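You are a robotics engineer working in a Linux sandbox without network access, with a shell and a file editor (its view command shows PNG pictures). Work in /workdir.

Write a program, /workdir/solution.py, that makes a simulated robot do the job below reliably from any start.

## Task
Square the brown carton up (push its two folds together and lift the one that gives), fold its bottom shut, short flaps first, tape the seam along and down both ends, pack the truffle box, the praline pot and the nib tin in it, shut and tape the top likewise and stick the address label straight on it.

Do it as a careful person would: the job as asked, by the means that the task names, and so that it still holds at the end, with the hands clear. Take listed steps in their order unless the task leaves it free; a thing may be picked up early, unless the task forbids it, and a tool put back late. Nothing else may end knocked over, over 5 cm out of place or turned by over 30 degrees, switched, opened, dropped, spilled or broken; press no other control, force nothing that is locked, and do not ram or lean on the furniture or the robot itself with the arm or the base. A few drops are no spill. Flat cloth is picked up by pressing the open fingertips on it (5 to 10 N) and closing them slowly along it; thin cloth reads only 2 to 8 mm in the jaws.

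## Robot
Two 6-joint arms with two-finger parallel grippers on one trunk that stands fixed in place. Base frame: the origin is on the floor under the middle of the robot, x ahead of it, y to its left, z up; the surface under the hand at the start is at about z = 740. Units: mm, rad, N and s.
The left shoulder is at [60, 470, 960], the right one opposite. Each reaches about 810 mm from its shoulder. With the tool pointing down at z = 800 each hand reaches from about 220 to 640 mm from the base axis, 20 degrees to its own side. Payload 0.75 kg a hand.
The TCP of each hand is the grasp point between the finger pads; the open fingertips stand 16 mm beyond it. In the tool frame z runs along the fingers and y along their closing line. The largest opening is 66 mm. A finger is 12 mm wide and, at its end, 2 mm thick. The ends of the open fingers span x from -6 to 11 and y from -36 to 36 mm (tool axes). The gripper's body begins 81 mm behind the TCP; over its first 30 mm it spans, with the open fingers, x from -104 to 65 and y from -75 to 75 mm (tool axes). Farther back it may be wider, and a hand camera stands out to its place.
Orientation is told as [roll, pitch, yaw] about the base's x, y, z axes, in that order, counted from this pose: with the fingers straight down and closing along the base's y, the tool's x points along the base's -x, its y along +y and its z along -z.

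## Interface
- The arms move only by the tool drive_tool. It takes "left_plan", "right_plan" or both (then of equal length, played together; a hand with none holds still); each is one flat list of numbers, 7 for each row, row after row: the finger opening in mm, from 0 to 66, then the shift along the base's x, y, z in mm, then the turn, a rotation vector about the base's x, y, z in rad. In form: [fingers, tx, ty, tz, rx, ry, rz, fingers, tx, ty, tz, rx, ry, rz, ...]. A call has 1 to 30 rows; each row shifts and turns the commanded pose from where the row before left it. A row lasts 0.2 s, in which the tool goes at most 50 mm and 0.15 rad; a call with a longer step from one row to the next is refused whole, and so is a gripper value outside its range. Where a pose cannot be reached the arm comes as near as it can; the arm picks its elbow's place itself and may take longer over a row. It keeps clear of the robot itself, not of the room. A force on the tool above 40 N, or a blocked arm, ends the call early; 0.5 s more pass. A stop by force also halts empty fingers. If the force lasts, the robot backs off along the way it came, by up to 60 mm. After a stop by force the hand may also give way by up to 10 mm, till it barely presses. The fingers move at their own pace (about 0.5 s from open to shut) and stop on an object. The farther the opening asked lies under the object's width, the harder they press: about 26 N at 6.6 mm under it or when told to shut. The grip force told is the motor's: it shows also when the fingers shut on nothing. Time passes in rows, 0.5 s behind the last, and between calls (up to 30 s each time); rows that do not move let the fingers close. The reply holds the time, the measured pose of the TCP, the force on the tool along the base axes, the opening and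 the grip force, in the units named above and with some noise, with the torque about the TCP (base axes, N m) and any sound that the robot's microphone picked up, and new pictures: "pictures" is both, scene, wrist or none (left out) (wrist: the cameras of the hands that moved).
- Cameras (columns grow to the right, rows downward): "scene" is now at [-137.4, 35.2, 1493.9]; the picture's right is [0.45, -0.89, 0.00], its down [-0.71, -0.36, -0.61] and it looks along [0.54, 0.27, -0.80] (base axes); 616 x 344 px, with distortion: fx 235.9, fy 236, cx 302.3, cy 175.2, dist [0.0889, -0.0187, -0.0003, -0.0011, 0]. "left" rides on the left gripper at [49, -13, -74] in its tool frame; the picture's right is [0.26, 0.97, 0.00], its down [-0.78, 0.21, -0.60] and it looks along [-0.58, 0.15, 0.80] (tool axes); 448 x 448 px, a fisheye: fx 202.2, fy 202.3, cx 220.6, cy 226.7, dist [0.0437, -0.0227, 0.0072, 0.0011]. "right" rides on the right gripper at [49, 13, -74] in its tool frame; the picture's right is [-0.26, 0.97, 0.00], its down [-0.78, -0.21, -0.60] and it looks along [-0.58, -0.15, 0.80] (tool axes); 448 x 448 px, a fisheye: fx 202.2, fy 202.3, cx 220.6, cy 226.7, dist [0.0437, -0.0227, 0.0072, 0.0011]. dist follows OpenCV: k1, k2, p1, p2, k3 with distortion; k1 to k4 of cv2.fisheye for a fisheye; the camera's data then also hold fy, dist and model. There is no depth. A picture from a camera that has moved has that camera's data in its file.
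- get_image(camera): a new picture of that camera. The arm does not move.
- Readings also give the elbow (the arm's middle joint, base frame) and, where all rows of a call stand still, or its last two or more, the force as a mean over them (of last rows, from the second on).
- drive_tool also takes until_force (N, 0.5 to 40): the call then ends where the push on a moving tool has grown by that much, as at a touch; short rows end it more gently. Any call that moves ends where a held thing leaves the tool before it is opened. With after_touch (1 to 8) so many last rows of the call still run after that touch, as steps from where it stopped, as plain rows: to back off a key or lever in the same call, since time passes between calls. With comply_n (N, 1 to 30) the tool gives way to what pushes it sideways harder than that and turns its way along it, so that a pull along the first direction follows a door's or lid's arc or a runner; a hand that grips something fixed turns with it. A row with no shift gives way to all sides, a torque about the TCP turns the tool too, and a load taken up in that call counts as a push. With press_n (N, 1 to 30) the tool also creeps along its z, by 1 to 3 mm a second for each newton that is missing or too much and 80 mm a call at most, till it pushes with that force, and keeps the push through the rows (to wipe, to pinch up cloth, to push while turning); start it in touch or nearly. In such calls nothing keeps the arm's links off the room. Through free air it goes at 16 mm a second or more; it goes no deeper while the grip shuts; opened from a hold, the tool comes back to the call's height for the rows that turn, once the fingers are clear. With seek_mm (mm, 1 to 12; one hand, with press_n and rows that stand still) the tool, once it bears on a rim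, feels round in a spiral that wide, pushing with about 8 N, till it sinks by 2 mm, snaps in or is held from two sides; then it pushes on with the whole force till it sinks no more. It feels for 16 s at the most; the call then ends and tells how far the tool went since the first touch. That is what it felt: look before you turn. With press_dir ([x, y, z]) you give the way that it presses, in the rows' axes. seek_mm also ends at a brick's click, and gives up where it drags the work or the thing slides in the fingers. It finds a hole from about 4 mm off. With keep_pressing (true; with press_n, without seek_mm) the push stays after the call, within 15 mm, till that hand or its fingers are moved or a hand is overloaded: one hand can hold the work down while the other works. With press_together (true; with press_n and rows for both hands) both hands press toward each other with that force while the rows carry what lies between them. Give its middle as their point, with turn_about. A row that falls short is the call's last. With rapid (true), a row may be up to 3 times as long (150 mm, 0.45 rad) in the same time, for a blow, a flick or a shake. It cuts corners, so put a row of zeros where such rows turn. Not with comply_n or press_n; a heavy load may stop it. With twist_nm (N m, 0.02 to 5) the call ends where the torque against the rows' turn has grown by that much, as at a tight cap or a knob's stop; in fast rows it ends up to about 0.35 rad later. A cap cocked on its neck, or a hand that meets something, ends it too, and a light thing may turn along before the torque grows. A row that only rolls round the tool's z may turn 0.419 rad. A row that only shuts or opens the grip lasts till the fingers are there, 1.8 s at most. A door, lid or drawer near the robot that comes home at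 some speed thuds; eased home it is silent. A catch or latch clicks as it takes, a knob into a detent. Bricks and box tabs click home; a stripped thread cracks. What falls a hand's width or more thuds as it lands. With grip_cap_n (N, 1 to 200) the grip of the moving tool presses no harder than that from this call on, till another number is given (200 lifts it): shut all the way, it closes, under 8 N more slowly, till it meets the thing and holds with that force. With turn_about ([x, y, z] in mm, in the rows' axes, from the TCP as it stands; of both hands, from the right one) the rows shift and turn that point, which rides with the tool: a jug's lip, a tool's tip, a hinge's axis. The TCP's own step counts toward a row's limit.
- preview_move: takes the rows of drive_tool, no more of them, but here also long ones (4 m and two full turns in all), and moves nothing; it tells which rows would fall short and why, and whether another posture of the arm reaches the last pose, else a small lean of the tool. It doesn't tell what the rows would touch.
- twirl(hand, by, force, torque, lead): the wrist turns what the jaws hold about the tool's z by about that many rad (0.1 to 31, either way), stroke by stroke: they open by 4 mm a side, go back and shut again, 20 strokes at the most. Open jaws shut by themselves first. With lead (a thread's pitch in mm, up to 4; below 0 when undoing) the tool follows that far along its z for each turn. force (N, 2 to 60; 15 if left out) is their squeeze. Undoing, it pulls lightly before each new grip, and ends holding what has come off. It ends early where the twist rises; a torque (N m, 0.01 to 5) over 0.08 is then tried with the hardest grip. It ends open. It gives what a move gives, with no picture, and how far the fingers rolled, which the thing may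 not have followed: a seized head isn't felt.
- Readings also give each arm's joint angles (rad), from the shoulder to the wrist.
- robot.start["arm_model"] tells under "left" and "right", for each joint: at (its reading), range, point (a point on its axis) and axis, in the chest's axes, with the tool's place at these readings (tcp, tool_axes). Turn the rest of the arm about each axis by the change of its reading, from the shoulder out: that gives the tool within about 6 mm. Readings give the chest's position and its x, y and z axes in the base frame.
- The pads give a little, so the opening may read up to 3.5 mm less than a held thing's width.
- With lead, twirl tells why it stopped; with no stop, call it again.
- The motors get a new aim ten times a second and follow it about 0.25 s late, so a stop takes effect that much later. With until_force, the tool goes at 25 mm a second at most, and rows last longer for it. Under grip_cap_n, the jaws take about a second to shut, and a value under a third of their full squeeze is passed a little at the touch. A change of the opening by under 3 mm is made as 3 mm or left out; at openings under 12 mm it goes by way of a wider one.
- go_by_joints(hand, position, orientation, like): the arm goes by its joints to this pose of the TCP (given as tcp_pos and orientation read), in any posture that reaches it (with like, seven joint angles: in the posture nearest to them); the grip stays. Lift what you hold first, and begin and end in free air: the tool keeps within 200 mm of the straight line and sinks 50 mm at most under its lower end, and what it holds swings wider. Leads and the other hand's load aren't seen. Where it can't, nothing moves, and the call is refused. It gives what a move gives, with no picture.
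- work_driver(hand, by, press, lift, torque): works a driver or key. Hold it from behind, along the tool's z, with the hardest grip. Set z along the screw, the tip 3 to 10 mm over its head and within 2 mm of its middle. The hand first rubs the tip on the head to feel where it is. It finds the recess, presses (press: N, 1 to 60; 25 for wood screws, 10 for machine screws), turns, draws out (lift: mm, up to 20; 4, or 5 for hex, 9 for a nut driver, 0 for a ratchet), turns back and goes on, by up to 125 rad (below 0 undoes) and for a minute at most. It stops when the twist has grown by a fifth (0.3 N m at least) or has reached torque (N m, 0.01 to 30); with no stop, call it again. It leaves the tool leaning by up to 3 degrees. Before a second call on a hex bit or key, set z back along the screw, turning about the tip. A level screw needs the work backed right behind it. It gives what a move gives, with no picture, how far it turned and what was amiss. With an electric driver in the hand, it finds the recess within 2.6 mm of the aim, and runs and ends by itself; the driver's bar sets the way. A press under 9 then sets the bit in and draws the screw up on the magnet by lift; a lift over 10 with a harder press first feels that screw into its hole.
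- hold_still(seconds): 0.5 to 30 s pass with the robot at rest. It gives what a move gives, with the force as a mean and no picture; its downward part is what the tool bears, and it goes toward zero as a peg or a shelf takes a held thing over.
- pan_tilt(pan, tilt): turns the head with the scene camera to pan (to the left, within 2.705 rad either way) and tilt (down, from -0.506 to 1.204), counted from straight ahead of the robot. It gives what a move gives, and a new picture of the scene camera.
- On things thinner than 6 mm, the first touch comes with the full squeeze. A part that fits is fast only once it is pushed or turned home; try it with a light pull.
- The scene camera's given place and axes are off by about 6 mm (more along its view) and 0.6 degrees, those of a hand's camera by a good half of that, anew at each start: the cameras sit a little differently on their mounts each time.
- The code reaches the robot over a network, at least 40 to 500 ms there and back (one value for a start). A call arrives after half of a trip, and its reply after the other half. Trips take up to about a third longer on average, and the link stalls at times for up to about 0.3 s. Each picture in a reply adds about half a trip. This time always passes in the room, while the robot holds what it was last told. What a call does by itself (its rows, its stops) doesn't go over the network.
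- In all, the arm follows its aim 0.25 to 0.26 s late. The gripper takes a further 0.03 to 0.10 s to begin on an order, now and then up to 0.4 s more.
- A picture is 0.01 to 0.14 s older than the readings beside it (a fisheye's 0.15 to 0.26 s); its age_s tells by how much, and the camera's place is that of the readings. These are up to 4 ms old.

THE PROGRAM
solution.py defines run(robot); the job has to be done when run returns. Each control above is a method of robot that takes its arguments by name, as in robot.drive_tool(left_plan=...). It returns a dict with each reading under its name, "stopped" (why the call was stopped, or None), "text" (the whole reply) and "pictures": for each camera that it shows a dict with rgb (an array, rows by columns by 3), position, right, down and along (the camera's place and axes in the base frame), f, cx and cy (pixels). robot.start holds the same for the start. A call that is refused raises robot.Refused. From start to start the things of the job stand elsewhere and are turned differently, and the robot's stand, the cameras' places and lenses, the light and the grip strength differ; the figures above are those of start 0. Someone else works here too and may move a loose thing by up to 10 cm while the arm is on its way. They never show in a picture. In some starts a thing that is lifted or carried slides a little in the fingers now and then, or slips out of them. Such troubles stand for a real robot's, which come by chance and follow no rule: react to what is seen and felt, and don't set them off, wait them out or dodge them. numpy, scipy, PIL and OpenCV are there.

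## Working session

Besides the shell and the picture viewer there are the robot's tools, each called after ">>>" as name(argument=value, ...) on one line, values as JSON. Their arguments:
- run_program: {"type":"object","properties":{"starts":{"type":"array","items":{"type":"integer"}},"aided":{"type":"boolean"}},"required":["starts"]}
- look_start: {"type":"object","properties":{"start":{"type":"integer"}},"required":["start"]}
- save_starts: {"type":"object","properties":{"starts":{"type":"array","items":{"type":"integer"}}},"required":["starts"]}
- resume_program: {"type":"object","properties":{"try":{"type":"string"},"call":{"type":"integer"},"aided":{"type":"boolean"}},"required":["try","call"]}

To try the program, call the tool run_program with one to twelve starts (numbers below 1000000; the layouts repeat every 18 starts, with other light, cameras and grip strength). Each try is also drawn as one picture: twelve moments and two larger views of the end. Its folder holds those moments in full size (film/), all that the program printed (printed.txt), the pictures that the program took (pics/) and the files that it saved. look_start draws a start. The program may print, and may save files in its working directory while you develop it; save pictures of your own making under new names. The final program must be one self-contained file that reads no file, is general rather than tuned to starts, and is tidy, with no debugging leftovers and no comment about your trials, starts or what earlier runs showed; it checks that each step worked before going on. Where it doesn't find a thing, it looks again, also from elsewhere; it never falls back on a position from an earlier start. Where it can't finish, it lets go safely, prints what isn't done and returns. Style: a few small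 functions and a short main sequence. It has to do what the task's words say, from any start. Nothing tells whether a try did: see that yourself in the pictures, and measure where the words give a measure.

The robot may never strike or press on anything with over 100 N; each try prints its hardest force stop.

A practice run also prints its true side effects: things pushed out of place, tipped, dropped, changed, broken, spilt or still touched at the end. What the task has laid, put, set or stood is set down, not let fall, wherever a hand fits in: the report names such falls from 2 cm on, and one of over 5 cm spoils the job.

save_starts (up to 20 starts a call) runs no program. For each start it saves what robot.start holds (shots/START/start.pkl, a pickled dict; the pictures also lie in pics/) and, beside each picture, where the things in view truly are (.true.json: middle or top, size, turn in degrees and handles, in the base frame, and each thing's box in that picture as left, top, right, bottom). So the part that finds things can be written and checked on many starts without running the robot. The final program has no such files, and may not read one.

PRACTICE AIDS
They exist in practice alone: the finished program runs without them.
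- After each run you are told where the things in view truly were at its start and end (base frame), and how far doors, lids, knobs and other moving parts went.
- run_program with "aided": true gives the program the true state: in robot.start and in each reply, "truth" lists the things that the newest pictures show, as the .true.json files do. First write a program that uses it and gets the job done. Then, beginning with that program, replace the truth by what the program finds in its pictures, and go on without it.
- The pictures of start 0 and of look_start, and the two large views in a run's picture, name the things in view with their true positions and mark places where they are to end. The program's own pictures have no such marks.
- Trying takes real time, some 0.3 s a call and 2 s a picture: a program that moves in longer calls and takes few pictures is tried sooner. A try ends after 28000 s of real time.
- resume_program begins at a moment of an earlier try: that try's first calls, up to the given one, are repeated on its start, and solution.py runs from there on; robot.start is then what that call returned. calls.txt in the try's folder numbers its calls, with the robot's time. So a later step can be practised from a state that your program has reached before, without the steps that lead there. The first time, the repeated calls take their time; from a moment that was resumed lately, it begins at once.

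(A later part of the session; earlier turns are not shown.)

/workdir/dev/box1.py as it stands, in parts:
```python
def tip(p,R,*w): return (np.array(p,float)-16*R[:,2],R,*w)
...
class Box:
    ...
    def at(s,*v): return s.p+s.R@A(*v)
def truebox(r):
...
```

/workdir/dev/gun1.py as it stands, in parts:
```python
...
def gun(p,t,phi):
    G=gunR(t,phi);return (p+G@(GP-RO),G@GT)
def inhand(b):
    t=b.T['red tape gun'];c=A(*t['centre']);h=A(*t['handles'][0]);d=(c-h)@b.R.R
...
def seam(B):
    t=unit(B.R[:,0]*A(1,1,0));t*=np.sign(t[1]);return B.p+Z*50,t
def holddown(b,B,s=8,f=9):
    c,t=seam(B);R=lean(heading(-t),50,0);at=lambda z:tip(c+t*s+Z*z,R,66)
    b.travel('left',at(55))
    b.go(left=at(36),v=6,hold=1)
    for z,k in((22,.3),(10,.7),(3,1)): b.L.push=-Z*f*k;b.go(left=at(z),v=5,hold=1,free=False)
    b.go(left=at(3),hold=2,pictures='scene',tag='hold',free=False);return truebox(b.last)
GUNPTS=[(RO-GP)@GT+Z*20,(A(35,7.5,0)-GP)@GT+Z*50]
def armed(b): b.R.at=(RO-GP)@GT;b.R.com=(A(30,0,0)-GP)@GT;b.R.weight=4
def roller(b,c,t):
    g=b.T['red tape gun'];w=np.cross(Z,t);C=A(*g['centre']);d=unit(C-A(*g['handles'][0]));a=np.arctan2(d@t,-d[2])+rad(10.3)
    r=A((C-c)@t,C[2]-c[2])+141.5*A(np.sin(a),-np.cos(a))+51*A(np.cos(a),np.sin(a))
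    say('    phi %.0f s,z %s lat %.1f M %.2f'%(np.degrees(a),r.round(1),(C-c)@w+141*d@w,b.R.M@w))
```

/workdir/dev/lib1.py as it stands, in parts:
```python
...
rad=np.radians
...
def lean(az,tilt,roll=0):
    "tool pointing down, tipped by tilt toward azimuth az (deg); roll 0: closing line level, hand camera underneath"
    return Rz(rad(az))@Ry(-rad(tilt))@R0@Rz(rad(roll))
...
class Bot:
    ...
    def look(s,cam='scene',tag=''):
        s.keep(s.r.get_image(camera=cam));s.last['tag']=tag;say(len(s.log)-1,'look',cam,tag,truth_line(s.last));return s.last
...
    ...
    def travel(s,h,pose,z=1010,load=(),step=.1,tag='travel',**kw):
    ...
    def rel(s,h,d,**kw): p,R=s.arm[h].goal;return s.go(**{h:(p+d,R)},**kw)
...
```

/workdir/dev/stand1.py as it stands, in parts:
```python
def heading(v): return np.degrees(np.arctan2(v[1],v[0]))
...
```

```bash
cd /workdir && ls dev && cat dev/lib1.py
```

```text
box1.py
cam.py
dry.py
e1.py
e10.py
e11.py
e12.py
e13.py
e14.py
e15.py
e16.py
e17.py
e18.py
e19.py
e2.py
e20.py
e21.py
e22.py
e23.py
e24.py
e25.py
e3.py
e4.py
e5.py
e6.py
e7.py
e8.py
e9.py
fit0.py
fit1.py
fold1.py
gun1.py
layouts.py
lg.sh
lib0.py
lib1.py
mk.sh
mont.py
open1.py
plot.py
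pnp0.py
servo0.py
servo1.py
show.py
stand1.py
tc.py
tumble1.py
zl.py
import numpy as np, cv2, json, pickle
from scipy.spatial.transform import Rotation as Rot
np.set_printoptions(precision=2,suppress=True,linewidth=200)
R0=np.diag([-1.,1,-1])
A=lambda *v:np.array(v,float)
X,Y,Z=np.eye(3)
rad=np.radians
def rv(v): return Rot.from_rotvec(v).as_matrix()
def lg(R): return Rot.from_matrix(R).as_rotvec()
def Rx(a): c,s=np.cos(a),np.sin(a); return np.array([[1,0,0],[0,c,-s],[0,s,c]])
def Ry(a): c,s=np.cos(a),np.sin(a); return np.array([[c,0,s],[0,1,0],[-s,0,c]])
def Rz(a): c,s=np.cos(a),np.sin(a); return np.array([[c,-s,0],[s,c,0],[0,0,1]])
def rpy(r,p,y): return Rz(y)@Ry(p)@Rx(r)@R0
def to_rpy(R): return Rot.from_matrix(R@R0).as_euler('xyz')
def unit(v): v=np.array(v,float); return v/np.linalg.norm(v)
def frame(z,y=None,x=None):
    z=unit(z)
    if y is None: y=np.cross(z,x)
    y=np.array(y,float);y=unit(y-z*(y@z))
    return np.c_[np.cross(y,z),y,z]
def lean(az,tilt,roll=0):
    "tool pointing down, tipped by tilt toward azimuth az (deg); roll 0: closing line level, hand camera underneath"
    return Rz(rad(az))@Ry(-rad(tilt))@R0@Rz(rad(roll))
SG={'left':-1,'right':1}
UP,BEND,FORE,HAND=305.9,0.1961,300.,200.
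LO=A(-3.054,-1.815,0.25,-3.054,-1.832,-3.054);HI=A(3.054,1.2217,3.106,3.054,2.199,3.054)
def sh(h): return A(60,-470*SG[h],960)
def fk(h,q):
    s=SG[h];B=Rz(s*q[0])
    e=sh(h)+(B@Ry(q[1]+BEND))[:,2]*UP; F=B@Ry(q[1]+q[2]); w=e+F[:,2]*FORE
    R=F@Rz(s*q[3])@Ry(q[4])@Rz(s*q[5])
    return w+R[:,2]*HAND,R,e,w
def wrap(a): return (a+np.pi)%(2*np.pi)-np.pi
def ik(h,p,R,near=None):
    s=SG[h];w=np.array(p,float)-R[:,2]*HAND-sh(h);d=np.linalg.norm(w)
    az=np.arctan2(w[1],w[0]);el=np.arccos(w[2]/d);d=min(d,UP+FORE-.01)
    q2=el-np.arccos((UP**2+d*d-FORE**2)/(2*UP*d))-BEND
    q3=np.pi-np.arccos((UP**2+FORE**2-d*d)/(2*UP*FORE))+BEND
    M=(Rz(az)@Ry(q2+q3)).T@R
    a,b,c=np.arctan2(M[1,2],M[0,2]),np.arccos(np.clip(M[2,2],-1,1)),np.arctan2(M[2,1],-M[2,0])
    Q=[A(s*az,q2,q3,s*a,b,s*c),A(s*az,q2,q3,wrap(s*a+np.pi),-b,wrap(s*c+np.pi))]
    if near is None: return Q[0]
    return min((near+wrap(q-near) for q in Q),key=lambda q:abs(q-near).sum())
def jac(h,q):
    s=SG[h];B=Rz(s*q[0]);F=B@Ry(q[1]+q[2]);p,R,e,w=fk(h,q)
    ax=[A(0,0,s),B[:,1],B[:,1],s*F[:,2],(F@Rz(s*q[3]))[:,1],s*R[:,2]];o=[sh(h),sh(h),e,e,w,w]
    return np.array([np.r_[np.cross(a,p-b)/1000,a] for a,b in zip(ax,o)]).T
def margin(q): return float(np.min(np.minimum(q-LO,HI-q)))
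def follow(h,q,poses):
    Q=[q];p0,Ra=fk(h,q)[:2]
    for t in poses:
        dp,dr=t[0]-p0,lg(t[1]@Ra.T);n=1+int(max(np.linalg.norm(dp)/25,np.linalg.norm(dr)/.12))
        for i in range(1,n+1): Q.append(ik(h,p0+dp*i/n,rv(dr*i/n)@Ra,Q[-1]))
        p0,Ra=t[:2]
    return np.array(Q)
def branch(h,poses,now):
    q=ik(h,*poses[0][:2]);alt=A(*q[:3],wrap(q[3]+np.pi),-q[4],wrap(q[5]+np.pi))
    return max((q,alt),key=lambda q:min(.15,np.minimum(follow(h,q,poses)-LO,HI-follow(h,q,poses))[:,3:].min())-.005*abs(q-now).sum())
def qof(r,h): return np.delete(np.array(r[h+'_joint angles'],float),2)
def levers(q):
    a,b=np.sin(q[1]+BEND),np.sin(q[1]+q[2]);cb=np.cos(q[1]+q[2])
    t=np.sin(q[4])*np.cos(q[3])*cb+np.cos(q[4])*b
    return a,b,t,-np.sin(q[4])*np.sin(q[3])*b,np.cos(q[4])*np.cos(q[3])*b+np.sin(q[4])*cb
def flex(q):
    a,b,t,r,w=levers(q); return A(0,-7.3*a-3.6*b-2.6*t,-8*b+3.4*t,-3*r,-3*w,0)/1000
def sag(q):
    a,b,t,r,w=levers(q); return A(0,a+17.5*b+1.2*t,10.2*b+10*t,9*r,0,0)/1000
K=A(43,265,227,12,37,10)
FRIC=A(1.5,13,5,3,3,3)/1000
CAL0={'right':A(0.0201,0.0204,-0.009,-0.0836,0.0182,-0.0175),'left':A(0.0064,0.0199,-0.0009,0.0169,-0.044,0.0422)}
LOG=open('log.txt','w') if __name__!='lib1' else None
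def say(*a): print(*a,file=LOG,flush=True)
class Arm:
    def __init__(s,h,r,off):
        s.h=h;s.off=off;s.push=np.zeros(3);s.at=np.zeros(3);s.weight=0;s.com=np.zeros(3);s.dir=np.zeros(6);s.w=float(r[h+'_width']) if r[h+'_finger_force']<8 else 0.;s.read(r);s.sync()
    def read(s,r):
        h=s.h;s.qr=ik(h,r[h+'_tcp_pos'],rpy(*r[h+'_orientation']),qof(r,h));s.q=s.qr+s.off+flex(s.qr)
        s.p,s.R=fk(h,s.q)[:2];s.F=A(*r[h+'_ft_force']);s.M=A(*r[h+'_moment']);s.width=r[h+'_width']
    def sync(s,measured=False):
        s.aim=s.q.copy();s.cmd=fk(s.h,s.qr if measured else s.qr-sag(s.qr)+FRIC*s.dir)[:2]
    @property
    def goal(s): return fk(s.h,s.aim)[:2]
    def row(s,q):
        s.dir=np.clip(s.dir+(q-s.aim)/.003,-1,1);s.aim=q
        R=fk(s.h,q)[1];g=Z*s.weight;W=np.r_[s.push+g,(np.cross(R@s.at,s.push)+np.cross(R@s.com,g))/1000]
        p,R=fk(s.h,q-s.off-flex(q)-sag(q)+FRIC*s.dir+jac(s.h,q).T@W/K)[:2]
        d=np.r_[p-s.cmd[0],lg(R@s.cmd[1].T)];d/=max(1,np.linalg.norm(d[:3])/49.5,np.linalg.norm(d[3:])/.149)
        s.cmd=(s.cmd[0]+d[:3],rv(d[3:])@s.cmd[1]);return [s.w,*d]
def truth_line(r):
    T={t['name'].replace('brown carton','bc'):t for t in r.get('truth') or []};o=[]
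    for n,t in sorted(T.items()):
        if 'now' in t and abs(t['now'])>2.5 and 'back wall' not in n and 'right wall' not in n: o.append('%s=%.0f'%(''.join(w[0] for w in n.split()[1:]),t['now']))
    for n in WATCH:
        if n in T: t=T[n];o.append('%s %s y%.0f t%s'%(n,np.array(t.get('centre',t.get('top'))).astype(int),t['yaw'],t.get('tilt','')))
    return ' '.join(o)
WATCH=['bc','bc inside']
HULL=[(0,36,16),(0,-36,16),(62,25,-62),(62,-25,-62),(-104,22,-95),(-104,-22,-95),(25,75,-72),(25,-75,-72),(-25,75,-72),(-25,-75,-72)]
class Bot:
    def __init__(s,robot,cal=CAL0):
        s.r=robot;s.last=dict(robot.start);s.log=[s.last];s.T={}
        s.arm={h:Arm(h,robot.start,cal[h]) for h in SG};s.L,s.R=s.arm['left'],s.arm['right'];s.n0=0
        for t in robot.start.get('truth') or []: s.T[t['name']]=t
    def keep(s,r):
        r=dict(r);s.last=r;s.log.append(r)
        for h,a in s.arm.items():
            if h+'_tcp_pos' in r: a.read(r);r['q_'+h]=a.q;r['qr_'+h]=a.qr;r['qc_'+h]=ik(h,*a.cmd,a.qr);r['dir_'+h]=a.dir.copy()
        for t in r.get('truth') or []: s.T[t['name']]=t
        for l in r['text'].split('\n'):
            if not l.startswith(('left_','right_','time_s','chest','head pan','stops so','left joints','right joints','pictures')) and l: say('   >>',l[:230])
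        return r
    def save(s): pickle.dump(s.log,open('log.pkl','wb'))
    def look(s,cam='scene',tag=''):
        s.keep(s.r.get_image(camera=cam));s.last['tag']=tag;say(len(s.log)-1,'look',cam,tag,truth_line(s.last));return s.last
    def go(s,v=30,wr=0.11,hold=0,tag='',joints=False,free=True,then=None,gain=.8,**kw):
        "targets: (p,R[,width]) or a list of them"
        tg={h:kw.pop(h) for h in SG if h in kw};tg={h:t if isinstance(t,list) else [t] for h,t in tg.items()}
        rows={h:[] for h in tg};bad={}
        for k in range(len(next(iter(tg.values())))):
            seg={};n=1
            for h,t in tg.items():
                a=s.arm[h];p0,Ra=a.goal;dp=np.array(t[k][0],float)-p0;dr=lg(t[k][1]@Ra.T)
                if len(t[k])>2: a.w=t[k][2]
                seg[h]=(p0,Ra,dp,dr,a.aim.copy(),branch(h,t[k:]+(then or {}).get(h,[]),a.aim) if joints else 0);n=max(n,int(np.ceil(max(np.linalg.norm(dp)/v,np.linalg.norm(dr)/wr)-1e-6)))
                if joints: n=max(n,int(np.ceil(np.linalg.norm(seg[h][5]-a.aim)/wr)))
            for h,(p0,Ra,dp,dr,qa,qb) in seg.items():
                a=s.arm[h]
                for i in range(1,n+1):
                    q=qa+(qb-qa)*i/n if joints else ik(h,p0+dp*i/n,rv(dr*i/n)@Ra,a.aim)
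                    if margin(q-a.off)<0 or q[2]>2.8: bad[h]=q
                    rows[h].append(a.row(q))
        if bad: raise RuntimeError('limits %s %s'%(tag,bad))
        for h in tg: rows[h]+=[[s.arm[h].w]+[0]*6]*hold
        N=len(rows[h])
        for i in range(0,N,30):
            k=dict(kw)
            if i+30<N: k.pop('pictures',None)
            r=s.keep(s.r.drive_tool(**{h+'_plan':[float(x) for r in rows[h][i:i+30] for x in r] for h in tg},**k));r['tag']=tag
            cut=r['stopped'] or 'out of reach' in r['text']
            if cut: break
        if cut and 'left the tool' not in r['text'] and 'until_force' not in kw: s.go=None
        o=''
        for h in tg:
            a=s.arm[h];p,R=a.goal
            o+=' %s %s e%s %.1fd F%s w%.1f'%(h[0].upper(),np.round(a.p).astype(int),np.round(a.p-p,1),np.degrees(np.linalg.norm(lg(a.R@R.T))),np.round(a.F).astype(int),a.width)
            if cut or 'press_n' in kw: a.sync(True)
            elif free is True or free==h: a.cmd=(a.cmd[0]+gain*(a.p-p),rv(.75*gain*lg(a.R@R.T))@a.cmd[1])
        say(len(s.log)-1,tag,'t%.0f'%r['time_s'],o,'|',truth_line(r) if kw.get('pictures') else '');return r
    def jump(s,h,*poses,**kw):
        "to the first pose by the joints, in the posture that suits the others"
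        a=s.arm[h];q=branch(h,poses,a.aim)
        if q[4]*a.aim[4]<0 or min(abs(q[4]),abs(a.aim[4]))<.2:
            qc=q-a.off-flex(q)-sag(q);p,R=fk(h,qc)[:2]
            s.keep(s.r.go_by_joints(hand=h,position=[*map(float,p)],orientation=[*map(float,to_rpy(R))],like=[*map(float,np.insert(qc,2,0))]))
            a.aim=q;a.cmd=(p,R);a.dir*=0
            return s.go(**{h:poses[0]},**{"hold":1,**kw})
        return s.go(**{h:poses[0]},joints=True,then={h:list(poses)},**kw)
    def travel(s,h,pose,z=1010,load=(),step=.1,tag='travel',**kw):
        a=s.arm[h];q0=a.aim;q1=ik(h,*pose[:2]);pts=np.array([*HULL,*load]);way=[q0]
        if len(pose)>2: a.w=pose[2]
        def lifted(q):
            q=q.copy()
            while (lambda p,R:p[2]+(pts@R[2]).min())(*fk(h,q)[:2])<z and q[1]>-1: q[1]-=.01
            return q
        n=2+int(abs(q1-q0).max()/.15);way=np.array([q0]+[lifted(q0+(q1-q0)*k) for k in np.linspace(0,1,n)]+[q1])
        d=np.r_[0,np.cumsum([max(np.linalg.norm(v-u)/step,np.linalg.norm(fk(h,v)[0]-fk(h,u)[0])/30) for u,v in zip(way,way[1:])])]
        Q=np.array([np.interp(np.linspace(0,d[-1],2+int(d[-1]))[1:],d,c) for c in way.T]).T
        if margin(q1-a.off)<0: raise RuntimeError('limits %s %s %s'%(tag,h,q1))
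        rows=[a.row(q) for q in Q]
        while len(rows)>0:
            r=s.keep(s.r.drive_tool(**{h+'_plan':[float(x) for r in rows[:30] for x in r]}));rows=rows[30:]
            if r['stopped'] or 'out of reach' in r['text']: raise RuntimeError('stopped')
        return s.go(**{h:pose},hold=1,tag=tag,**kw)
    def wait(s,t): s.keep(s.r.hold_still(seconds=t))
    def grip(s,h,w,n=4,**kw): return s.go(**{h:(*s.arm[h].goal,w)},hold=n-1,**kw)
    def rel(s,h,d,**kw): p,R=s.arm[h].goal;return s.go(**{h:(p+d,R)},**kw)
def run(robot):
    b=Bot(robot)
    try: main(b)
    except Exception:
        import traceback;say(traceback.format_exc())
    b.save()
```

```bash
cd /workdir && cat dev/box1.py dev/stand1.py dev/fold1.py dev/gun1.py dev/e25.py; cat dev/mk.sh dev/lg.sh
```

```text
def tip(p,R,*w): return (np.array(p,float)-16*R[:,2],R,*w)
SIDES=('left','right','front','back')
class Box:
    "origin in the middle; axes: toward left wall, toward back wall, toward the top"
    def __init__(s,p,R,th): s.p,s.R,s.th=np.array(p,float),R,th
    def wall(s,n):
        "middle, outward normal, direction along the crease, half width (own axes)"
        d=A(-np.cos(s.th),np.sin(s.th),0);m=A(d[1],-d[0],0)
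        return {'left':(110*X+2*m,m,d,75),'right':(-110*X-2*m,-m,-d,75),'front':(-75*d-2*Y,-Y,X,110),'back':(75*d+2*Y,Y,-X,110)}[n]
    def hinge(s,n,end):
        "pivot, open direction, inward direction, axis (base frame); end -1 bottom, +1 top"
        c,m,e,_=s.wall(n);return s.p+s.R@(c+Z*end*(44 if n in('left','right') else 48)),s.R[:,2]*end,-s.R@m,s.R@e
    def at(s,*v): return s.p+s.R@A(*v)
def truebox(r):
    T={t['name'][13:]:t for t in r['truth'] if t['name'].startswith('brown carton')}
    th=[T[n+' wall']['now'] if n!='back' else 180-T['back wall']['now'] for n in('left','right','back') if n+' wall' in T]
    B=Box(A(0,0,0),np.eye(3),rad(np.mean(th)) if th else np.pi/2);P=[];Q=[]
    for n in SIDES:
        for e,w in((-1,' bottom flap'),(1,' top flap')):
            if n+w in T: P.append(B.hinge(n,e)[0]);Q.append(T[n+w]['pivot'])
        w=n+' wall' if n!='front' else ''
        if w in T: P.append(B.wall(n)[0]);Q.append(T[w]['centre'])
    P,Q=np.array(P),np.array(Q);R,e=Rot.align_vectors(Q-Q.mean(0),P-P.mean(0));B.R=R.as_matrix();B.p=Q.mean(0)-B.R@P.mean(0)
    say('    box',B.p.round(),'a',B.R[:,0],'c',B.R[:,2],'th %.0f n%d e%.1f'%(np.degrees(B.th),len(P),e));return B
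def onflap(H,r,a,off=6,s=0):
    P,d,n,e=H;a=rad(a);return P+(d*np.cos(a)+n*np.sin(a))*r+(d*np.sin(a)-n*np.cos(a))*off+e*s
WATCH[:]=[];DRY=False
def heading(v): return np.degrees(np.arctan2(v[1],v[0]))
def level(az): return A(np.cos(rad(az)),np.sin(rad(az)),0)
def stand(b,B,roof='back',end=-1,to=(411,-152),psi=128,sy=-1):
    P,d,n,e=B.hinge(roof,end);d=unit(d*A(1,1,0));e=np.cross(Z,-d)
    D=frame(-d,y=sy*Z);pitch=lambda a:rv(e*rad(a))@D
    f=level(psi-90);D2=frame(-Z,y=sy*f);g=P+d*5;to=A(*to,740+(76+96 if end<0 else 98)+5)+f*77
    way=[(P+d*100+Z*110,pitch(30),60),(P+d*104+Z*24,pitch(14)),(P+d*50+Z*14,pitch(5)),(g,D),(g+Z*80,pitch(15)),(g+Z*130-d*30,pitch(50)),(to+Z*40,D2),(to,D2)]
    b.jump('right',*way,tag='over')
    b.go(right=way[1],v=20,hold=2)
    b.go(right=way[2:4],v=10,hold=2,pictures='both',tag='in')
    b.grip('right',0,free=False,tag='pinch')
    b.go(right=way[4:7],v=15,wr=.08,hold=2,pictures='scene',free=False,tag='up');truebox(b.last)
    b.go(right=(to+Z*15,D2),v=10,hold=2)
    b.go(right=(to,D2),v=4,hold=2,pictures='scene',free=False,tag='down');truebox(b.last)
    b.grip('right',40,free=False)
    b.rel('right',Z*60,v=15,pictures='scene',tag='off');return truebox(b.last)
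PARK={'left':(A(330,220,1060),lean(-60,20)),'right':(A(400,-430,1060),lean(10,20))}
def ends(B):
    return ('left','right') if B.R[1,0]>0 else ('right','left')
def sides(B):
    "far, near"
    return ('back','front') if B.R[0,1]>0 else ('front','back')
def shorts(b,B,end):
    H=dict(zip(SG,(B.hinge(n,end) for n in ends(B))))
    def f(h,r,a,off,t): return tip(onflap(H[h],r,a,off),lean(heading(H[h][2]),t,0),60)
    both=lambda *k:{h:f(h,*k) for h in SG}
    for h in ('right','left'): b.travel(h,f(h,65,0,25,55))
    b.go(**both(58,0,15,55),v=15,hold=2)
    for a,r,t in ((10,58,55),(30,58,55),(50,55,55),(70,50,52),(95,45,50),(100,45,50)):
        b.go(**both(r,a,7,t),v=6,hold=1,tag='s%d'%a,pictures='scene')
    b.wait(2);b.look()
    b.go(**{h:[f(h,50,a,10,55) for a in(70,50,30)] for h in SG},v=10)
    b.travel('left',PARK['left'],pictures='scene');return truebox(b.last)
def crease(b,B,n,end,w=26,t=4):
    P,d,m,e=B.hinge(n,end);R=frame(-Z,y=m*np.sign(m[1]))
    at=lambda w,z,gap:tip(P+m*(w/2-2-gap)+Z*z,R,w)
    b.travel('right',at(58,60,10))
    b.go(right=at(58,0,10),v=6,hold=1)
    b.go(right=at(58,-27,10),v=5,hold=2,tag='down')
    b.go(right=at(50,-27,2),v=5,hold=2)
    for k in range(2): b.go(right=at(w,-27,0),v=4,hold=3,pictures='scene' if k else 'none',free=False,tag='w%d'%w)
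    b.wait(t)
    b.go(right=at(54,-27,6),v=5,hold=2,free=False)
    b.go(right=at(54,60,6),v=12,hold=1,pictures='scene',tag='off');return truebox(b.last)
def longs(b,B,end,s=35):
    H=dict(zip(SG,(B.hinge(n,end) for n in sides(B))));t=B.R[:,0]*np.sign(B.R[1,0])
    def f(h,r,a,off): return tip(onflap(H[h],r,a,off)+t*s,lean(heading(H[h][2])+{'left':50,'right':40}[h],50,0),0)
    both=lambda *k:{h:f(h,*k) for h in SG}
    for h in ('right','left'): b.travel(h,f(h,75,0,25))
    b.go(**both(62,0,20),v=15,hold=2)
    b.go(**both(62,0,8),v=6,hold=1)
    for a in range(8,90,8):
        for h in SG: b.arm[h].push=-onflap((0*Z,*H[h][1:]),0,a,4*min(1,a/22))
        b.go(**both(62-a/11,a,6),v=5,hold=1,tag='l%d'%a,pictures='scene',gain=.4);truebox(b.last)
    b.wait(6);truebox(b.look())
    for h in SG: b.arm[h].push=0*Z
    b.go(**{h:[f(h,58,a,10) for a in(70,50,35)] for h in SG},v=10,free=False)
    for h in SG: b.travel(h,PARK[h],pictures='scene')
    return truebox(b.last)
grasp=lambda g:np.c_[A(np.cos(g),0,np.sin(g)),-Y,A(np.sin(g),0,-np.cos(g))]
GT=grasp(rad(53.2))
GP=A(-44,-12.5,0)
RO=A(141.5,-51,0)
def gunR(t,phi):
    w=np.cross(Z,t);return np.c_[-Z,np.cross(w,-Z),w]@Rz(-rad(phi))
def gun(p,t,phi):
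    G=gunR(t,phi);return (p+G@(GP-RO),G@GT)
def inhand(b):
    t=b.T['red tape gun'];c=A(*t['centre']);h=A(*t['handles'][0]);d=(c-h)@b.R.R
    say('    gun c in tool',(c-b.R.p)@b.R.R,'expect',-GP@GT,'gam %.1f yaw %.1f'%(np.degrees(np.arctan2(d[2],d[0])),np.degrees(np.arcsin(-d[1]/np.linalg.norm(d)))-10.3),'M',b.R.M)
def pick(b):
    G=Rz(rad(10));g=A(504,-466,769)+G@A(-42,-17,-4);D=G@grasp(rad(44))
    b.travel('right',(g+Z*70,D,50),z=900)
    b.go(right=(g+Z*20,D),v=15,hold=2)
    b.go(right=(g,D),v=5,hold=2)
    b.grip('right',0,tag='grip',free=False)
    b.rel('right',Z*60,v=8,hold=3,tag='lift',free=False)
    b.rel('right',Z*260,v=20,hold=3,pictures='both',tag='lift');inhand(b)
def seam(B):
    t=unit(B.R[:,0]*A(1,1,0));t*=np.sign(t[1]);return B.p+Z*50,t
def holddown(b,B,s=8,f=9):
    c,t=seam(B);R=lean(heading(-t),50,0);at=lambda z:tip(c+t*s+Z*z,R,66)
    b.travel('left',at(55))
    b.go(left=at(36),v=6,hold=1)
    for z,k in((22,.3),(10,.7),(3,1)): b.L.push=-Z*f*k;b.go(left=at(z),v=5,hold=1,free=False)
    b.go(left=at(3),hold=2,pictures='scene',tag='hold',free=False);return truebox(b.last)
GUNPTS=[(RO-GP)@GT+Z*20,(A(35,7.5,0)-GP)@GT+Z*50]
def armed(b): b.R.at=(RO-GP)@GT;b.R.com=(A(30,0,0)-GP)@GT;b.R.weight=4
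def roller(b,c,t):
    g=b.T['red tape gun'];w=np.cross(Z,t);C=A(*g['centre']);d=unit(C-A(*g['handles'][0]));a=np.arctan2(d@t,-d[2])+rad(10.3)
    r=A((C-c)@t,C[2]-c[2])+141.5*A(np.sin(a),-np.cos(a))+51*A(np.cos(a),np.sin(a))
    say('    phi %.0f s,z %s lat %.1f M %.2f'%(np.degrees(a),r.round(1),(C-c)@w+141*d@w,b.R.M@w))
def main(b):
    B=truebox(b.look());B=holddown(b,B);c,t=seam(B);e=c-t*114;f=c+t*114;w=np.cross(Z,t);armed(b)
    def roll(p,P,tag,**k): b.go(right=gun(p,t,P),**{'v':5,'wr':.05,'hold':1,'free':False,'pictures':'scene','tag':tag,**k});roller(b,c,t)
    P=45
    b.travel('right',gun(e-t*50+Z*10,t,P),z=930,load=GUNPTS,step=.07,pictures='both');inhand(b)
    roll(e-t*35-Z*42,P,'',v=15,free=True,hold=2)
    roll(e-t*18-Z*42,P,'near',free=True,hold=2)
    b.R.push=t*2;roll(e-t*12-Z*42,P,'touch')
    b.R.push=t*4.5
    for z in(-42,-22,-4): roll(e-t*12+Z*z,P,'z%d'%z)
    b.R.push=0*Z
    roll(e-t*13+Z*15,P,'up');roll(e+t*12+Z*15,35,'over')
    b.R.push=-Z*6.5
    for s,P in((12,35),(50,28),(85,20)): roll(e+t*s+Z*12,P,'s%d'%s)
    b.L.push=0*Z;b.rel('left',Z*45+t*30,v=8,tag='Loff',free=False)
    R=lean(heading(-t)-45,50);at=lambda z:tip(c+t*60-w*58+Z*z,R,0)
    b.go(left=at(40),v=15,hold=1);b.go(left=at(8),v=6,hold=1);b.L.push=-Z*9;b.go(left=at(3),v=3,hold=2,free=False,tag='Lhold')
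    for s,P in((130,0),(175,-25),(218,-48)): roll(e+t*s+Z*12,P,'s%d'%s)
    b.R.push=0*Z;P=-52
    roll(f+t*14+Z*13,P,'out');roll(f+t*14-Z*8,P,'down')
    b.R.push=-t*4.5
    for z in(-8,-30,-55): roll(f+t*12+Z*z,P,'z%d'%z)
    b.R.push=-t*2.5
    for P in(-42,-34,-26): roll(f+t*max(12,23*np.cos(rad(P))+13.5*np.sin(rad(P)))-Z*55,P,'P%d'%P)
    b.R.push=0*Z
    roll(f+t*45-Z*50,P,'off');roll(f+t*45+Z*40,P,'off',v=10)
    b.travel('right',gun(e-t*50+Z*100,t,10),z=960,load=GUNPTS,step=.07,pictures='both')
    b.L.push=0*Z;b.rel('left',Z*45,v=8,tag='Loff',free=False)
    b.travel('left',(f+t*130+Z*50,lean(heading(-t),45)),pictures='both');truebox(b.last)
#!/bin/bash
cat /workdir/dev/lib1.py - > /workdir/solution.py
#!/bin/bash
cat $(ls -d /workdir/runs/* | tail -1)/log.txt | grep -v '>> taken' | sed -E "s/ (${X:-btf|ftf|ltf|rtf|rw|bw})=-?[0-9]+//g; s/ +/ /g" | cut -c1-190
```

```bash
cd /workdir && cat dev/dry.py | head -60; cat > dev/e26.py <<'EOF'
def main(b):
    B=truebox(b.look());B=holddown(b,B);c,t=seam(B);e=c-t*114;f=c+t*114;w=np.cross(Z,t);armed(b);b.R.weight=0
    def roll(p,P,tag,**k): b.go(right=gun(p,t,P),**{'v':5,'wr':.05,'hold':1,'free':False,'pictures':'scene','tag':tag,**k});roller(b,c,t)
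    def press(way,n,F,tag,**k):
        b.go(right=[gun(p,t,P) for p,P in way],**{'v':5,'wr':.05,'hold':1,'free':False,'pictures':'scene','tag':tag,'press_n':F,'press_dir':[*map(float,n)],**k});roller(b,c,t)
    P=45
    b.travel('right',gun(e-t*50+Z*10,t,P),z=930,load=GUNPTS,step=.07,pictures='both');inhand(b)
    roll(e-t*35-Z*42,P,'',v=15,free=True,hold=2)
    roll(e-t*18-Z*42,P,'near',free=True,hold=2)
    press([(e-t*14-Z*42,P)],t,2,'touch',hold=10)
    press([(e-t*12-Z*22,P)],t,2,'z22',v=3)
    press([(e-t*12-Z*4,P)],t,2,'z4',v=3)
    roll(e-t*13+Z*15,P,'up');roll(e+t*12+Z*15,35,'over')
    press([(e+t*12+Z*13,35)],-Z,3,'top',hold=8)
    for s,P in((50,28),(85,20)): press([(e+t*s+Z*12,P)],-Z,3,'s%d'%s)
    b.L.push=0*Z;b.rel('left',Z*45+t*30,v=8,tag='Loff',free=False)
    R=lean(heading(-t)-45,50);at=lambda z:tip(c+t*60-w*58+Z*z,R,0)
    b.go(left=at(40),v=15,hold=1);b.go(left=at(8),v=6,hold=1);b.L.push=-Z*9;b.go(left=at(3),v=3,hold=2,free=False,tag='Lhold')
    for s,P in((130,0),(175,-25),(218,-48)): press([(e+t*s+Z*12,P)],-Z,3,'s%d'%s)
    P=-52
    roll(f+t*14+Z*13,P,'out');roll(f+t*14-Z*8,P,'down')
    press([(f+t*13-Z*8,P)],-t,2,'touch',hold=8)
    for z in(-30,-55): press([(f+t*12+Z*z,P)],-t,2,'z%d'%z,v=3)
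    for P in(-42,-34,-26): roll(f+t*max(12,23*np.cos(rad(P))+13.5*np.sin(rad(P)))-Z*55,P,'P%d'%P)
    roll(f+t*45-Z*50,P,'off');roll(f+t*45+Z*40,P,'off',v=10)
    b.travel('right',gun(e-t*50+Z*100,t,10),z=960,load=GUNPTS,step=.07,pictures='both')
    b.L.push=0*Z;b.rel('left',Z*45,v=8,tag='Loff',free=False)
    b.travel('left',(f+t*130+Z*50,lean(heading(-t),45)),pictures='both');truebox(b.last)
EOF
cat dev/box1.py dev/stand1.py dev/fold1.py dev/gun1.py dev/e26.py | dev/mk.sh; python3 dev/dry.py 038 32 | tail -8
```

```text
# dry run of solution.py against an ideal robot: checks joint limits and reach.  usage: dry.py [run idx] ; env V=1 verbose
import sys,pickle,os,glob,numpy as np
os.chdir('/tmp');sys.path.insert(0,'/workdir')
import solution as S
class Fake:
    def __init__(s):
        s.start=pickle.load(open(sorted(glob.glob('/workdir/runs/'+(sys.argv[1] if len(sys.argv)>1 else '012')+'*'))[-1]+'/log.pkl','rb'))[int(sys.argv[2]) if len(sys.argv)>2 else 0];s.cur=dict(s.start);s.cur['stopped']=None;s.cur['text']=''
    def __getattr__(s,n): return lambda **k:dict(s.cur)
    def go_by_joints(s,**k): print('by joints',k['hand']);return dict(s.cur)
    def drive_tool(s,**k):
        for h in('left','right'):
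            a=s.b.arm[h];q=a.aim-a.off-S.flex(a.aim);p,R=S.fk(h,q)[:2]
            if np.linalg.norm(S.fk(h,q)[3]-S.sh(h))>600: print('REACH',h,p.round())
            s.cur[h+'_tcp_pos']=p;s.cur[h+'_orientation']=S.to_rpy(R);s.cur[h+'_joint angles']=np.insert(q,2,0)
        if os.environ.get('Q'): print('      q',s.b.L.aim,s.b.R.aim)
        return dict(s.cur)
f=Fake();f.b=S.Bot(f);S.LOG=sys.stdout if os.environ.get('V') else open(os.devnull,'w')
S.inhand=S.roller=lambda *b:None;S.DRY=True
if os.environ.get('X'): b=f.b;exec(os.environ['X'],dict(vars(S),b=b))
else: S.main(f.b)
print('ok')
ok
```

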